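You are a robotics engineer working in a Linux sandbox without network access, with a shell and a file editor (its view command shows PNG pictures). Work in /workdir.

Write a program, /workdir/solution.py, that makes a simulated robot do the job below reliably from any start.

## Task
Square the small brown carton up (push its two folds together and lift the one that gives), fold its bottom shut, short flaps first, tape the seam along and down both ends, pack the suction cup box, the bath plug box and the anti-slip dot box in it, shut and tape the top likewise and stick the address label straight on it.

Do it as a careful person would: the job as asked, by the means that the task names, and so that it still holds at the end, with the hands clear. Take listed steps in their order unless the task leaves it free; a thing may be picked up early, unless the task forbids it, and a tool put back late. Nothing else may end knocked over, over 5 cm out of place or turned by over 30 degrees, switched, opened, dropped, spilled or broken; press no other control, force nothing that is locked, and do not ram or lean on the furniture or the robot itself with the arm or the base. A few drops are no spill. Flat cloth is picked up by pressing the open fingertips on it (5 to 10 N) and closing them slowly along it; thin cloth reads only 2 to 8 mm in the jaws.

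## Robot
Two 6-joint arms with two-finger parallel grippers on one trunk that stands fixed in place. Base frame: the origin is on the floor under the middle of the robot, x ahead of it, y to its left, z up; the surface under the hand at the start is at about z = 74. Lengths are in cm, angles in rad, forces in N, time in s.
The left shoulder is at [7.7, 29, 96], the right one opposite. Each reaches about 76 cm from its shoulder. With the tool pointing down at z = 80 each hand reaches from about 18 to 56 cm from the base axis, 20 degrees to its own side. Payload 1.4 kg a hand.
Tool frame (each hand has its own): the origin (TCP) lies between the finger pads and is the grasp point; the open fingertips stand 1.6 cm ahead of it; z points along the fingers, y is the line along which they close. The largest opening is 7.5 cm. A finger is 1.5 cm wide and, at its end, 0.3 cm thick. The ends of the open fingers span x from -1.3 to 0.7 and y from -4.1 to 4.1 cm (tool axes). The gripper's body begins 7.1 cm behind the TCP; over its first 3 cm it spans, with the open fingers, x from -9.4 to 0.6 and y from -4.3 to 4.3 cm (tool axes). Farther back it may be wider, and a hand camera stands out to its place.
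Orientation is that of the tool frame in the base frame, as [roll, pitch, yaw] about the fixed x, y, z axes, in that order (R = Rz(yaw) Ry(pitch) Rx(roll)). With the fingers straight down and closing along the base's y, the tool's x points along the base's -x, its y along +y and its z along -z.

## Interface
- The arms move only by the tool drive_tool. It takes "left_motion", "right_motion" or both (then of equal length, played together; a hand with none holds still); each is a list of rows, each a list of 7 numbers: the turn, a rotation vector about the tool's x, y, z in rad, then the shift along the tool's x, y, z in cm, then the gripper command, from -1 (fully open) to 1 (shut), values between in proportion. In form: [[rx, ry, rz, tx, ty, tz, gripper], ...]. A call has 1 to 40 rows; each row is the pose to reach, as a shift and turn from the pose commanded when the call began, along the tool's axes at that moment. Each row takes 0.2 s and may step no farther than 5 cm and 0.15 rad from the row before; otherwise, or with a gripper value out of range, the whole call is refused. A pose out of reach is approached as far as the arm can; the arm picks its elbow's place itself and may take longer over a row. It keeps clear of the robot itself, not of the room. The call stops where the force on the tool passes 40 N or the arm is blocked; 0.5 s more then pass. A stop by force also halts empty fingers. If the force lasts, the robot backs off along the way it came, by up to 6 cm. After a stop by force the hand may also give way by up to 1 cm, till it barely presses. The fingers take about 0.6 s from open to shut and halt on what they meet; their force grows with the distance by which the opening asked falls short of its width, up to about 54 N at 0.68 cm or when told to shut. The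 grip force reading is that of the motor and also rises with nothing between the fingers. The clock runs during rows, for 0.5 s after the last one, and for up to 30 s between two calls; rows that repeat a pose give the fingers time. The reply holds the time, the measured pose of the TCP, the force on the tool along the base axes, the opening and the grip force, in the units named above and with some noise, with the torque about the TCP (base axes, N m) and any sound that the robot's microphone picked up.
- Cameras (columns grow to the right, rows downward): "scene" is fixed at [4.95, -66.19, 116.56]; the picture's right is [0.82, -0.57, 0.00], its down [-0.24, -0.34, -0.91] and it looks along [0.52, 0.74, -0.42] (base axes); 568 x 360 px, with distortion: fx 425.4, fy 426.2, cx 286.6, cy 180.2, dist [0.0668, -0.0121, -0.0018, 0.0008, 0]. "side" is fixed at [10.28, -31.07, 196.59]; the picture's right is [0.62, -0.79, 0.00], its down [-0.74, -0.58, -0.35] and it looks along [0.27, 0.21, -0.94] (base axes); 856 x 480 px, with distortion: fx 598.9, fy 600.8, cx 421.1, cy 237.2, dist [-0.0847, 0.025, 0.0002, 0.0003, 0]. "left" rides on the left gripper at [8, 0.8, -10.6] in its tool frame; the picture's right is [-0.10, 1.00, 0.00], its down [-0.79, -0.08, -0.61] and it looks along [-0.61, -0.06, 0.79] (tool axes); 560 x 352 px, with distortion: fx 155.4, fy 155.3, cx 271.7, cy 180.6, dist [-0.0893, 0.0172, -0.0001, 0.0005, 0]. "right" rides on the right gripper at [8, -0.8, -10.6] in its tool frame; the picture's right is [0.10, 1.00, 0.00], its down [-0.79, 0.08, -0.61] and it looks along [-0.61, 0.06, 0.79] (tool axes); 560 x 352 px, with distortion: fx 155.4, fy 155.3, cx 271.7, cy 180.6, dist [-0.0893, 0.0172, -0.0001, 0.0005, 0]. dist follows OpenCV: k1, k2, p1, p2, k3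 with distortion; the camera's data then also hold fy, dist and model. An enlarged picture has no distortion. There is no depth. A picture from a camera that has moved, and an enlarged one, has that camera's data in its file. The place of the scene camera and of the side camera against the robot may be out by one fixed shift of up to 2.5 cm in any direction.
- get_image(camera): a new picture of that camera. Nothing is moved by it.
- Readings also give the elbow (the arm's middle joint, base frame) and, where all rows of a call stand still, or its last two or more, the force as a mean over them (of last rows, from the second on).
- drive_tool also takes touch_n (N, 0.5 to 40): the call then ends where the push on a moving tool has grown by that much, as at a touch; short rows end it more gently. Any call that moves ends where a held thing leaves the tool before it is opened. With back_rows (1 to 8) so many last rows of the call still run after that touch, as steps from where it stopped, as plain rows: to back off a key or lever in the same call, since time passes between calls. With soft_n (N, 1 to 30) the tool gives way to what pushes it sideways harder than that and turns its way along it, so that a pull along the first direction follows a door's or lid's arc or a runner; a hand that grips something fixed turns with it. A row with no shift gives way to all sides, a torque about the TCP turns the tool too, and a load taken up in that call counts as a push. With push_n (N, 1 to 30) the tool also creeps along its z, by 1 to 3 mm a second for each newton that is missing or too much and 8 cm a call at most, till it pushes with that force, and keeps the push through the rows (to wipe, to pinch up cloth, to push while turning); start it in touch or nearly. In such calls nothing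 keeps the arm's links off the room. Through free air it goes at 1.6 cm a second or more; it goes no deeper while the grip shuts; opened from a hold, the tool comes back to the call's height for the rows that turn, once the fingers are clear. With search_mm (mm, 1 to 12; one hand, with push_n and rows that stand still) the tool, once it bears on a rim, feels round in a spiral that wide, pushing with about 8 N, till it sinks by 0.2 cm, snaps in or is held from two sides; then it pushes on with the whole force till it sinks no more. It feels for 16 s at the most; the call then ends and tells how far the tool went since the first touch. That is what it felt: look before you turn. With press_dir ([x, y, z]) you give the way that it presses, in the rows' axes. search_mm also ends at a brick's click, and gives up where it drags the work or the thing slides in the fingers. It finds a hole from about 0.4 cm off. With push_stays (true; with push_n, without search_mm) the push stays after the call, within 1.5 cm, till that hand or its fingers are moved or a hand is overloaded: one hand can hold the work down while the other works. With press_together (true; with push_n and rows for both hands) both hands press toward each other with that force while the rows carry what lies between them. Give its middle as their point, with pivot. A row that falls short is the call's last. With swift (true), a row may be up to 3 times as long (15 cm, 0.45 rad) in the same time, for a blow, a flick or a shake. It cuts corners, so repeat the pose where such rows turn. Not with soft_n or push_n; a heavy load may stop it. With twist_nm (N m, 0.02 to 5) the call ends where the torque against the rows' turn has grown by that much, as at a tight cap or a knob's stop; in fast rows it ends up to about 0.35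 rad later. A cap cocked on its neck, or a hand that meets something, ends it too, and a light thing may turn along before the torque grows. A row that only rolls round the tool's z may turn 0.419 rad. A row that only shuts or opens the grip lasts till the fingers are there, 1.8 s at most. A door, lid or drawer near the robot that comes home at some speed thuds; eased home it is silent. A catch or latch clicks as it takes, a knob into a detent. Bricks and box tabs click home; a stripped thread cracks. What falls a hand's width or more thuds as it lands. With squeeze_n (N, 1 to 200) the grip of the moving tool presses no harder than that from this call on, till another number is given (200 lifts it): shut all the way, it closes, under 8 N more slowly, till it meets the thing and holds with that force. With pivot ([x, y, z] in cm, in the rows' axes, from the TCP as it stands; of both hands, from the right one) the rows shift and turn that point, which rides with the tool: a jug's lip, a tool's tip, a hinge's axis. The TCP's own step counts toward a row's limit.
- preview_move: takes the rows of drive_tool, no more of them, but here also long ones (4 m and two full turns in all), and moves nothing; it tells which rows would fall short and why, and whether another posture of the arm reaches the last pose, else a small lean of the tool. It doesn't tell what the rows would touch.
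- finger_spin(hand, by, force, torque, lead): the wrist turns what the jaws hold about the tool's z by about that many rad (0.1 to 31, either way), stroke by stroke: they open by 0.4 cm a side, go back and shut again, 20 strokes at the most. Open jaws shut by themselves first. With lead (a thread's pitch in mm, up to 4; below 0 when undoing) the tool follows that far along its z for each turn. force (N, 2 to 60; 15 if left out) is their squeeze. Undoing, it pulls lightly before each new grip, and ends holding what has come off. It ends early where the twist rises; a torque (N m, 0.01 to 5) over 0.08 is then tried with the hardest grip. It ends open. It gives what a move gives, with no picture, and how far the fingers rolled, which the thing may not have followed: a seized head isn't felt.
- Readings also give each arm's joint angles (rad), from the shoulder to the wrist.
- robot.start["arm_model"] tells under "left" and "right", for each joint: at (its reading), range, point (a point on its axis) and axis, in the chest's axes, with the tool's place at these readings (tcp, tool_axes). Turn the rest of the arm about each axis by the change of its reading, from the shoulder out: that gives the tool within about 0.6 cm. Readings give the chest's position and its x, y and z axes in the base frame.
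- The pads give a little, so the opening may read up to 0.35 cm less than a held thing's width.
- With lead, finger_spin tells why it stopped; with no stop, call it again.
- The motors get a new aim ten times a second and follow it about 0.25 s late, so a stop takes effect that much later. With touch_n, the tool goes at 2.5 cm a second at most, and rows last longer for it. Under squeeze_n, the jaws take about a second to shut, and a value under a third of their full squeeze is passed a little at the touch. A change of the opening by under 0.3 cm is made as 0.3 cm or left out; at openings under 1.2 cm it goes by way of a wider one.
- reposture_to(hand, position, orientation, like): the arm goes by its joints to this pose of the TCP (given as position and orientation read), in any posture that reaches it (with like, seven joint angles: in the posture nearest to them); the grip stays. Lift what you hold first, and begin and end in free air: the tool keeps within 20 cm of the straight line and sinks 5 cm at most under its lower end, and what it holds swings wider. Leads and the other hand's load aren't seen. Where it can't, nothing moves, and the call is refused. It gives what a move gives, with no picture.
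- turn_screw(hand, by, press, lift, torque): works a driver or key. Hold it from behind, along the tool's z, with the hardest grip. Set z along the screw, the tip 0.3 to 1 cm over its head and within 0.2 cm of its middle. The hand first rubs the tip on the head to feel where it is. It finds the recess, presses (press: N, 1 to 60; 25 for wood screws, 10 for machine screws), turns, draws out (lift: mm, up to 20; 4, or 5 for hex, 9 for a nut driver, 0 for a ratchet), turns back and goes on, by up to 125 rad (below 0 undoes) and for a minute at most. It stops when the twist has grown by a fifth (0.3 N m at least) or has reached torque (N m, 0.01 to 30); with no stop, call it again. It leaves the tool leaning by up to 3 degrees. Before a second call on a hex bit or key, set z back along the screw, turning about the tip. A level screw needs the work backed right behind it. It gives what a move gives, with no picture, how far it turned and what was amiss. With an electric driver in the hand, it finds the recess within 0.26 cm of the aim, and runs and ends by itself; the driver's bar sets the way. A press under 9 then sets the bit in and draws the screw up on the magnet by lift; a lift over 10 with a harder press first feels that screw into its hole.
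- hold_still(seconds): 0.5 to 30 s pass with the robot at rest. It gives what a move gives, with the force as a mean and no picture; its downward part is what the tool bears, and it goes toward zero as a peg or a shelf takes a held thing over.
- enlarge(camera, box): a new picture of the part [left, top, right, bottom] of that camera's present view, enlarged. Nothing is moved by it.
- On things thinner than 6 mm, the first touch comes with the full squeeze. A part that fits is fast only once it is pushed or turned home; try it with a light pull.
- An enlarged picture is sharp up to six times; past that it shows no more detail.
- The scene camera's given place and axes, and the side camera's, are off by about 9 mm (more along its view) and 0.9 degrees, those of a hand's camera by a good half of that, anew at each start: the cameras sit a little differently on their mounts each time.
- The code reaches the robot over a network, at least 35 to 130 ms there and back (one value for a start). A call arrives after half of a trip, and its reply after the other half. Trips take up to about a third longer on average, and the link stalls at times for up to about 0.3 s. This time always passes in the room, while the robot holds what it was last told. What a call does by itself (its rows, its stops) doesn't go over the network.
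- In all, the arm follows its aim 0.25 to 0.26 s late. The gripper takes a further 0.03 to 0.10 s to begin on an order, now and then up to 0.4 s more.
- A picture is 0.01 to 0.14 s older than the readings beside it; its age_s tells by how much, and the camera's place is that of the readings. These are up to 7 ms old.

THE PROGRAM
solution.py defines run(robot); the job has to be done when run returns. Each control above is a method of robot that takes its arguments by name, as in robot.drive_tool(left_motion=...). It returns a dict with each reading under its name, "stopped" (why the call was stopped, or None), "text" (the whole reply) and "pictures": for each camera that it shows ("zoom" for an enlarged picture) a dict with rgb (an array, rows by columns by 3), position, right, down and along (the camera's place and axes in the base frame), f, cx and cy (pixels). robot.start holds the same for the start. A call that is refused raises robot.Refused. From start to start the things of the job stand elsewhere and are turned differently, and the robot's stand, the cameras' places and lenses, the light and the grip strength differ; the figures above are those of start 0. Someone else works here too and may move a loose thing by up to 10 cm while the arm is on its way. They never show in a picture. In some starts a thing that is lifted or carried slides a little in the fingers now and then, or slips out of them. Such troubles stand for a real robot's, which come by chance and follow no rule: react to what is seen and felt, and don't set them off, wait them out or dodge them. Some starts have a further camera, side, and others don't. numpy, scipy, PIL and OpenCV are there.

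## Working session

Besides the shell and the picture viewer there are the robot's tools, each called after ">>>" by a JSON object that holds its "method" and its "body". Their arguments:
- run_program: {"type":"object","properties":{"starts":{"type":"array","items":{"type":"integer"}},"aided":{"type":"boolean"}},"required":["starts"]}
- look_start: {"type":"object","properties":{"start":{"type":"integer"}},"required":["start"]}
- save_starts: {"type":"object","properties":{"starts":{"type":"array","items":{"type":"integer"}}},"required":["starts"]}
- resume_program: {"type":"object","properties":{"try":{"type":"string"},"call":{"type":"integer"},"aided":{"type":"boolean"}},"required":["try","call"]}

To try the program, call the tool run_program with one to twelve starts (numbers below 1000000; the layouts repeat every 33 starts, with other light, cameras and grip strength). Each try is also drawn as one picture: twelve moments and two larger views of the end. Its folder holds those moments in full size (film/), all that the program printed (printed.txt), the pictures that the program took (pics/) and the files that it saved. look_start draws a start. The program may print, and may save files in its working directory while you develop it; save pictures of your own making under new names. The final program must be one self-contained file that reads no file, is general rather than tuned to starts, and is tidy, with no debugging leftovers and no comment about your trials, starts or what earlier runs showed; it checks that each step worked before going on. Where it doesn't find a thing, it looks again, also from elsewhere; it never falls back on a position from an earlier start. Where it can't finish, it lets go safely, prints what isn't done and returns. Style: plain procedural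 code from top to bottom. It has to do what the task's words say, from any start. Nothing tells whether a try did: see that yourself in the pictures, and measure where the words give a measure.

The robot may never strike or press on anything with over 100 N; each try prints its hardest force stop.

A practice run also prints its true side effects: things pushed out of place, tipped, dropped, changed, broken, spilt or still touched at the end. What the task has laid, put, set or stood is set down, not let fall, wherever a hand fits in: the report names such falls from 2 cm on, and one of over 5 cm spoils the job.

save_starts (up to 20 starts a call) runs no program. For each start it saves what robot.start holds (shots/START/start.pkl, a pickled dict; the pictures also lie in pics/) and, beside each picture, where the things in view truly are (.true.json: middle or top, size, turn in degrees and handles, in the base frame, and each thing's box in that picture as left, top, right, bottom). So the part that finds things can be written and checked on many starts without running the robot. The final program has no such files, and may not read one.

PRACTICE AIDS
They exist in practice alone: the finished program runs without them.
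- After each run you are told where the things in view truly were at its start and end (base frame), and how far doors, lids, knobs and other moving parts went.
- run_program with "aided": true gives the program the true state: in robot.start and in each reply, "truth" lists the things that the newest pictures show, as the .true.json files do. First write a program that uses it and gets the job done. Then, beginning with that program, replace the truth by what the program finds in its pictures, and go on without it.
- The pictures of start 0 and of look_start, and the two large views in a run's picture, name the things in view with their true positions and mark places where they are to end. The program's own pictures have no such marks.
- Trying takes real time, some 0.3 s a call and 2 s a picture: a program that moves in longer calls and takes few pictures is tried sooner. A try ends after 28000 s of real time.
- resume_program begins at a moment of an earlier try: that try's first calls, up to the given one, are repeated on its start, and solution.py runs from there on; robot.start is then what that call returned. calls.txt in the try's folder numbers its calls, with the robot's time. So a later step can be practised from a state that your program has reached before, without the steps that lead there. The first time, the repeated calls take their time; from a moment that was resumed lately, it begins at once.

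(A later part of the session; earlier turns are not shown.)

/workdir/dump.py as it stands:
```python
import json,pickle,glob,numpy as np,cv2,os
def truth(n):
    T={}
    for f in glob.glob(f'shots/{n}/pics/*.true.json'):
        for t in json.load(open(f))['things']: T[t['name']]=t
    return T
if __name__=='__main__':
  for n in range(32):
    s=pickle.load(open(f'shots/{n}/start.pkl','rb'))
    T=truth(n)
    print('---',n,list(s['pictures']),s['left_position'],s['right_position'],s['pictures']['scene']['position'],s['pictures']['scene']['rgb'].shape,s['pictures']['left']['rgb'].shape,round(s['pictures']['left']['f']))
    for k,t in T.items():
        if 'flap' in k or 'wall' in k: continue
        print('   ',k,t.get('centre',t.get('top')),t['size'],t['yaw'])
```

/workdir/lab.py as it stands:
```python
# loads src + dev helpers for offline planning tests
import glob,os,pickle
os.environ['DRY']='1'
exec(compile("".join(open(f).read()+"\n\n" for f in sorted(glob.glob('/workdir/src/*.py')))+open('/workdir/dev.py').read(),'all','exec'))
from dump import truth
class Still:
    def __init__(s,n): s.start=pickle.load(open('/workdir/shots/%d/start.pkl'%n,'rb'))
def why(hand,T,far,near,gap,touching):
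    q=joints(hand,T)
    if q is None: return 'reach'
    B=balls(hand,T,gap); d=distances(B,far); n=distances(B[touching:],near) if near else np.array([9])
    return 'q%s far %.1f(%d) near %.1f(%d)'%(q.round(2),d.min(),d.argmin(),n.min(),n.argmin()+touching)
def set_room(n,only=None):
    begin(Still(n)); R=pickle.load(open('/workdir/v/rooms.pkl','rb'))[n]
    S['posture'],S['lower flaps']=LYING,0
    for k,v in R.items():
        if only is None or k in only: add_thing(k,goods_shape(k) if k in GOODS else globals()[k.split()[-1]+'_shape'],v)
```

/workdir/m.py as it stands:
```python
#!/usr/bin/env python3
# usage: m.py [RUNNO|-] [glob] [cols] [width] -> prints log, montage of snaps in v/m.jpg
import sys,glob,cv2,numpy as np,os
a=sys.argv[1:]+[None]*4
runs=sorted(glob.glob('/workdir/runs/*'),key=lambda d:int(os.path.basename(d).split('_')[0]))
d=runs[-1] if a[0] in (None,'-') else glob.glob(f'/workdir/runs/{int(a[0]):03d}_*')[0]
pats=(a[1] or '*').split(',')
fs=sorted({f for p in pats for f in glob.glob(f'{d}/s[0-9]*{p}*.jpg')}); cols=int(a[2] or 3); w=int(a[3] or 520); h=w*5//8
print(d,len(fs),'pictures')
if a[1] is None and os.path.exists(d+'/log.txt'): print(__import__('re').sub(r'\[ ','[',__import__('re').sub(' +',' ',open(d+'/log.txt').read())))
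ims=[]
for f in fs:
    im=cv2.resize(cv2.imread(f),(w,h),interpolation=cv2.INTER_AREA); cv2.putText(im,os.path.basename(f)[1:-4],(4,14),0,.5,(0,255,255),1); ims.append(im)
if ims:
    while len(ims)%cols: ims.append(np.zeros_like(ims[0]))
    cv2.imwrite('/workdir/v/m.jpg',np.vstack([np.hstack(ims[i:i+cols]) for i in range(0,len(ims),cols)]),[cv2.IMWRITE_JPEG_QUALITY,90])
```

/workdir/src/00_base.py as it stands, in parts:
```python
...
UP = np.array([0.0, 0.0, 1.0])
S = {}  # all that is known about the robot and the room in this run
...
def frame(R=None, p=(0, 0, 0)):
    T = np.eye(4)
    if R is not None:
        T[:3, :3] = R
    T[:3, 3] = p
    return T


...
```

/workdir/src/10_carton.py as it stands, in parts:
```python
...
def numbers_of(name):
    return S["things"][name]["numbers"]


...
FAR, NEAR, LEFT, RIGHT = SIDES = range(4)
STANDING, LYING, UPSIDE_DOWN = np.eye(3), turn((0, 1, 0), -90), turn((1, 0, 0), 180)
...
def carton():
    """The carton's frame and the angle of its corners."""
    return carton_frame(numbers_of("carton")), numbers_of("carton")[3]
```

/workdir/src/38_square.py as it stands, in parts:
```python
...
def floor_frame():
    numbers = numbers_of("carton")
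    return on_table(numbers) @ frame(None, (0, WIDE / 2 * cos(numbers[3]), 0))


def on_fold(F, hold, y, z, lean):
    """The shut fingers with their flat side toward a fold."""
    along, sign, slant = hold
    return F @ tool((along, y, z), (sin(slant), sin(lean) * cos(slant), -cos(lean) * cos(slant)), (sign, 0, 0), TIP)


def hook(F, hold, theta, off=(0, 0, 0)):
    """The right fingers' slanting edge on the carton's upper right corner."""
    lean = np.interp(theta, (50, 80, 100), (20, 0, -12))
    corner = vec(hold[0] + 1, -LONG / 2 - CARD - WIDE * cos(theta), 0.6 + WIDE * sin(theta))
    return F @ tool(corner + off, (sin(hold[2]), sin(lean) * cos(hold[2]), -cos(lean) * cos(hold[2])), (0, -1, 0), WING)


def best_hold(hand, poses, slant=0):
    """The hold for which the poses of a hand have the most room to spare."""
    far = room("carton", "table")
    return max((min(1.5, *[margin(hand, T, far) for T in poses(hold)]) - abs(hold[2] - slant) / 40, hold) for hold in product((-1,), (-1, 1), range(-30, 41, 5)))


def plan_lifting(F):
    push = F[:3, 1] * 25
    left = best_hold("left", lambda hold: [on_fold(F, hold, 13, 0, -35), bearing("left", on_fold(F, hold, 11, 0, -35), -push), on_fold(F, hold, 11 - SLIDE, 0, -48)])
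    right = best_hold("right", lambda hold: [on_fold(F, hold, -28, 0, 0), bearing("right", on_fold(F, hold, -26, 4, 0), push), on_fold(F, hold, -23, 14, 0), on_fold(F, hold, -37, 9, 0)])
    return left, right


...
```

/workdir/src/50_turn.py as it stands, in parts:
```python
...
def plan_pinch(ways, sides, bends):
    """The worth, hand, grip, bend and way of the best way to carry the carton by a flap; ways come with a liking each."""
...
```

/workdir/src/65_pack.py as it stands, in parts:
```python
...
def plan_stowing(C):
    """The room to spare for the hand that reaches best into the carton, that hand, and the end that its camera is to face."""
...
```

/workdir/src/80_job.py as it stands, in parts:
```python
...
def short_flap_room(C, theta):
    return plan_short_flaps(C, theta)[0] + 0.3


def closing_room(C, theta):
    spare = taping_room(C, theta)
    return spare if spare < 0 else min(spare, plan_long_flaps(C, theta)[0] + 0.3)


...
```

```bash
cd /workdir && cat > k1b.py <<'E'
exec(open('/workdir/lab.py').read())
from multiprocessing import Pool
def row(a):
    yaw,x=a; out='yaw %3d x %d:'%a
    for y in range(24,-31,-6):
        set_room(0,('table','carton')); numbers_of('carton')[:3]=x,y,yaw
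        F=floor_frame(); (l,_),(r,_)=plan_lifting(F)
        F=F@frame(None,(0,-11,0))
        bl=best_hold("left", lambda hold: [on_fold(F, hold, y, z, -50) for y, z in ((11.4, 0), (20, 4), (28, 6))])[0]
        br=best_hold("right", lambda hold: [hook(F, hold, angle,off) for angle,off in ((45,(0,-3,0)), (100,(0,0,0)), (140,(0,0,0)),(70,(0,-3.5,6)))], 17)[0]
        numbers_of('carton')[:4]=*F[:2,3],yaw,87
        p=plan_pinch([(((0,1,0),90,*pl),0) for pl in ((42,-8,46),(45,-2,56),(42,-14,46))],(FAR,),(15,25,35,45))
        d=lambda v:'-' if v<0 else str(min(9,int(v*6)))
        out+=' %s%s%s%s%s%s'%(d(l),d(r),d(bl),d(br),p[1][0] if len(p)>1 else ' ',d(p[0]+.4))
    return out
if __name__=='__main__':
    print(' '*14+''.join('%-7d'%y for y in range(24,-31,-6)))
    with Pool(2) as p:
        for o in p.imap(row,[(yaw,x) for yaw in (-40,-20,0,20,40) for x in (34,40,46,52)]): print(o,flush=True)
E
export OMP_NUM_THREADS=1; time python3 k1b.py
```

```text
              24     18     12     6      0      -6     -12    -18    -24    -30    
yaw -40 x 34: 2--- - 4--- - 6-3- - 6-3-l- 7-5-l0 7-5-l5 7-6-l5 6-6-l5 6450l5 544-l5
yaw -40 x 40: -9-- - 39-- - 49-- - 590-l4 693-l2 663-l7 5632l5 5632l9 4937l9 3933l9
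yaw -40 x 46: ---- - -9-- - 39-- - 39--l1 39--l4 39-2l7 39-6l9 39-8l9 -9-8l9 -9-8l9
yaw -40 x 52: ---- - ---- - -9-- - -9--l9 -9--l9 -9-8l9 -9-8l9 -9-8l9 -9-8l9 -9-8l9
yaw -20 x 34: 671- - 874- - 9762 - 9776 - 9786l- 9797l- 9796l- 9790l- 979-l- 899- -
yaw -20 x 40: 59-- - 693- - 8956l- 9968l2 9978l4 9988l4 9988l4 9985r4 798-l4 696-l4
yaw -20 x 46: 46-- - 673-l4 694-l5 7957l2 7968l4 7968l9 7968l9 7968l9 6963l9 495-l9
yaw -20 x 52: 32-- - 35--l4 473-l3 5833l5 6948l9 6948l9 6958l9 5958l9 4948l9 -933l9
yaw   0 x 34: 986- - 9987 - 9998 - 9998 - 9998r- 9997r- 999-r- 999- - 999- - 999- -
yaw   0 x 40: 966- - 9875 - 9998l3 9998l3 9998r6 9998r6 9991l3 999-r4 999-l1 999- -
yaw   0 x 46: 845-l- 966-l3 9887l5 9998l6 9998r8 9998r9 9994r9 999-r8 999-l7 788-r1
yaw   0 x 52: 634-l2 846-l5 9662l2 9787l9 9798l9 9898l9 9897l9 8890l9 677-l9 466-l8
yaw  20 x 34: 7685 - 6868l- 6958l2 6948l2 6943l2 694-l2 694-l- 694- - 694- - 694- -
yaw  20 x 40: 959-l- 9697l2 9898l8 9898l8 9993l8 999-l8 999-l7 999-l3 989- - 969- -
yaw  20 x 46: 939-r8 9596r8 9698l9 9798l9 9794l9 979-l9 979-l9 969-l1 969-r- 949-r-
yaw  20 x 52: 9-8-r9 939-l9 9496l9 9598l9 9694l9 969-l9 959-l9 949-l9 939-r4 7-9-r3
yaw  40 x 34: -5-7l2 -6-8r4 -7-4r4 -8--r4 -9--r4 -9--r- -9-- - -9-- - -8-- - -6-- -
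yaw  40 x 40: 5356r7 45-7r7 46-2r7 46--r7 46--l6 46--l3 46-- - 46-- - 44-- - 43-- -
yaw  40 x 46: 9-8-l9 9365l9 9360l9 936-l9 946-l9 946-l9 936-r- 936-r- 9-6- - 9-6- -
yaw  40 x 52: 9-9-l9 9-9-l9 9-9-l9 9-9-l9 9-9-l9 9-9-l9 9-9-r4 9-9-r3 9-9-r3 9-9-r6
real	0m12.563s
user	0m24.191s
sys	0m0.231s
```

```bash
cd /workdir && cat > k1b.py <<'E'
exec(open('/workdir/lab.py').read())
from multiprocessing import Pool
def row(a):
    yaw,x=a; out='yaw %3d x %d:'%a
    for y in range(28,-21,-6):
        set_room(0,('table','carton')); S['lower flaps']=90; numbers_of('carton')[:4]=38,-6,56,90
        p=plan_pinch([(((0,1,0),90,x,y,yaw),0)],(FAR,),(15,25,35,45))
        S['posture']=STANDING; numbers_of('carton')[:4]=x,y,yaw,90; C,th=carton()
        s=plan_stowing(C); sf=short_flap_room(C,th); cl=closing_room(C,th)
        q=plan_pinch([((UP,0,*pl),0) for pl in ((42,-5,50),(45,-2,60),(42,3,55))],(FAR,NEAR),(0,))
        d=lambda v:'-' if v<0 else str(min(9,int(v*6)))
        out+=' %s%s.%s%s.%s%s.%s%s'%(p[1][0] if len(p)>1 else ' ',d(p[0]+.9),s[1][0],d(s[0]),d(sf),d(cl),q[1][0] if len(q)>1 else ' ',d(q[0]))
    return out
if __name__=='__main__':
    print(' '*14+''.join('%-12d'%y for y in range(28,-21,-6)))
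    with Pool(2) as p:
        for o in p.imap(row,[(yaw,x) for yaw in (0,20,35,50) for x in (32,38,44)]): print(o,flush=True)
E
export OMP_NUM_THREADS=1; time python3 k1b.py
```

```text
              28          22          16          10          4           -2          -8          -14         -20         
yaw   0 x 32:  -.l7.9-.l9  -.l7.9-.l9  -.l7.9-.l9  -.l2.9-.l9  -.l3.9-.r9 r4.r2.9-.r9 r7.r2.9-.r9 r7.r3.9-.r9 r7.r7.9-.r9
yaw   0 x 38:  -.l7.4-.l9  -.l7.9-.l9  -.l7.9-.l9  -.l3.9-.l9  -.l-.9-.r9 r7.r-.9-.r9 r9.r3.9-.r9 r9.r7.9-.r9 r9.r7.9-.r9
yaw   0 x 44:  -.l7.--.l9  -.l7.8-.l9  -.l7.9-.l9  -.l5.9-.l9  -.l-.9-.l9 r7.r-.9-.r9 r9.r2.9-.r9 r9.r7.9-.r9 r9.r7.8-.r9
yaw  20 x 32:  -.l7.8-.l9  -.l2.9-.l9  -.l3.9-.l9 r5.l1.9-.r9 r6.l0.9-.r9 r6.r7.9-.r9 r6.r7.9-.r9 r6.r7.9-.r9 r6.r7.9-.r9
yaw  20 x 38:  -.l7.--.l9  -.l3.8-.l9  -.l3.9-.l9  -.l2.9-.l9 r9.r2.9-.r9 r9.r7.9-.r9 r9.r7.9-.r9 r9.r7.9-.r9 r9.r7.9-.r9
yaw  20 x 44:  -.l7.--.l9  -.l3.--.l9  -.l-.8-.l9  -.l-.9-.l9  -.l-.9-.r9  -.r-.9-.r9  -.r4.9-.r9 r4.r7.9-.r9 r7.r7.9-.r9
yaw  35 x 32:  -.l3.--.l9  -.l2.6-.l9  -.l0.6-.l9  -.l-.7-.r9 r6.r7.7-.r9 r7.r7.7-.r9 r7.r7.7-.r9 r7.r7.7-.r9 r7.r7.7-.r9
yaw  35 x 38:  -.l2.--.l9  -.l3.4-.l9  -.l1.8-.l9  -.l-.9-.r9  -.r-.9-.r9  -.r5.9-.r9 r8.r7.9-.r9 r9.r7.9-.r9 r9.r7.9-.r9
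yaw  35 x 44:  -.l3.--.l9  -.l0.--.l9  -.l-.--.l9  -.l-.8-.l9  -.l-.8-.r9  -.r-.90.r9  -.r2.9-.r9 r-.r7.9-.r9 r6.r7.9-.r9
yaw  50 x 32:  -.l1.--.l9  -.l-.1-.l9  -.l-.1-.l9  -.l-.2-.r9  -.r4.2-.r9 r9.r7.2-.r9 r9.r7.2-.r9 r9.r7.2-.r9 r9.r7.1-.r9
yaw  50 x 38:  -.l2.--.l9  -.l0.--.l9  -.l-.4-.l9  -.l-.8-.r9  -.r-.9-.r9 r-.r6.9-.r9 r6.r7.9-.r9 r9.r7.9-.r9 r9.r3.9-.r9
yaw  50 x 44:  -.l1.--.l9  -.l-.--.l9  -.l-.--.l9  -.l-.40.l9  -.r-.56.r9  -.r-.85.r9 r0.r6.93.r9 r3.r6.9-.r9 r6.r2.9-.r9
real	0m12.946s
user	0m23.421s
sys	0m0.207s
```

```bash
cd /workdir && for f in $(grep -l "heard: .*snap" runs/*/log.txt | tail -4 | head -3); do echo $f; grep -E "roll roller|heard" $f | sed 's/  */ /g; s/axis \[[^]]*\]//; s/true-est \[[^]]*\]//' | cut -c1-110; done
```

```text
runs/045_start0/log.txt
 #98 drive_tool heard: rip, rip, rip
 #99 drive_tool heard: rip
 #108 drive_tool heard: snap
runs/046_start0/log.txt
 #100 drive_tool heard: rip, rip, rip, rip
 #101 drive_tool the left forearm leant on something, up to 8 N | heard: rip
 #105 drive_tool heard: rip
 #106 drive_tool heard: rip
 #115 drive_tool heard: snap
runs/057_start0/log.txt
#286 roll roller [-13.1 0.3 -5.8] tilt 1  F [-2. -1. -4.]  box [ 0.3 -0. -9.6] -41.00 []
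 #288 drive_tool heard: rip, snap, rip
#288 roll roller [-12.1 -0. -5.5] tilt 0  F [-9. -1. -2.]  box [ 0.3 -0. -9.6] -41.00 []
 #289 drive_tool heard: snap, rip, snap, rip, rip
#289 roll roller [-7.5 0.6 0.7] tilt 6  F [-3. -1. 4.]  box [ 0.3 -0. -9.6] -41.00 []
 #290 drive_tool heard: rip, rip
#290 roll roller [-1.1 0.3 0.8] tilt 3  F [-2. -0. 4.]  box [ 0.3 -0. -9.6] -41.00 []
 #295 drive_tool heard: rip, rip, rip, rip
#295 roll roller [7.7 0.4 1. ] tilt -49  F [-1. 1. 2.]  box [ 0.3 -0. -9.6] -41.00 []
 #296 drive_tool heard: rip
#296 roll roller [14.5 1. -2.1] tilt -45  F [-2. 1. -6.]  box [ 0.3 -0. -9.6] -41.00 []
 #298 drive_tool heard: rip
#298 roll roller [11.8 0.9 -2.4] tilt -49  F [ 6. 0. -1.]  box [ 0.3 -0. -9.6] -41.00 []
 #299 drive_tool heard: rip, snap, rip
#299 roll roller [11.8 0.7 -5.7] tilt -49  F [ 5. 0. -2.]  box [ 0.3 -0. -9.6] -41.00 []
#301 roll roller [13.3 -0.3 -5.3] tilt -48  F [-1. 1. -3.]  box [ 0.3 -0. -9.6] -41.00 []
 #302 drive_tool heard: snap
#302 roll roller [22.2 0.5 -5.9] tilt -19  F [-3. 1. -4.]  box [ 0.3 -0. -9.6] -41.00 []
#304 roll roller [20.5 0.2 8.1] tilt -0  F [ 1. 1. -7.]  box [ 0.3 -0. -9.6] -41.00 []
```

```bash
cd /workdir && ls runs/057_start0/*.jpg | xargs -n1 basename | tr '\n' ' '; ls runs/057_start0/film | tr '\n' ' '; ./m.py 57 near,top,down,over,done 3 560
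```

```text
s287_near_scene.jpg s291_top_scene.jpg s300_down_scene.jpg s305_taped_scene.jpg s313_pinched_scene.jpg s314_pinched_left.jpg s316_peeled_scene.jpg s317_peeled_left.jpg s319_over_scene.jpg s324_laid_scene.jpg s327_pressed_scene.jpg s331_free_scene.jpg s337_done_scene.jpg s338_done_right.jpg 00_471s.png 01_497s.png 02_497s.png 03_528s.png 04_562s.png 05_594s.png 06_594s.png 07_629s.png 08_667s.png 09_705s.png 10_705s.png 11_706s.png /workdir/runs/057_start0 6 pictures
```

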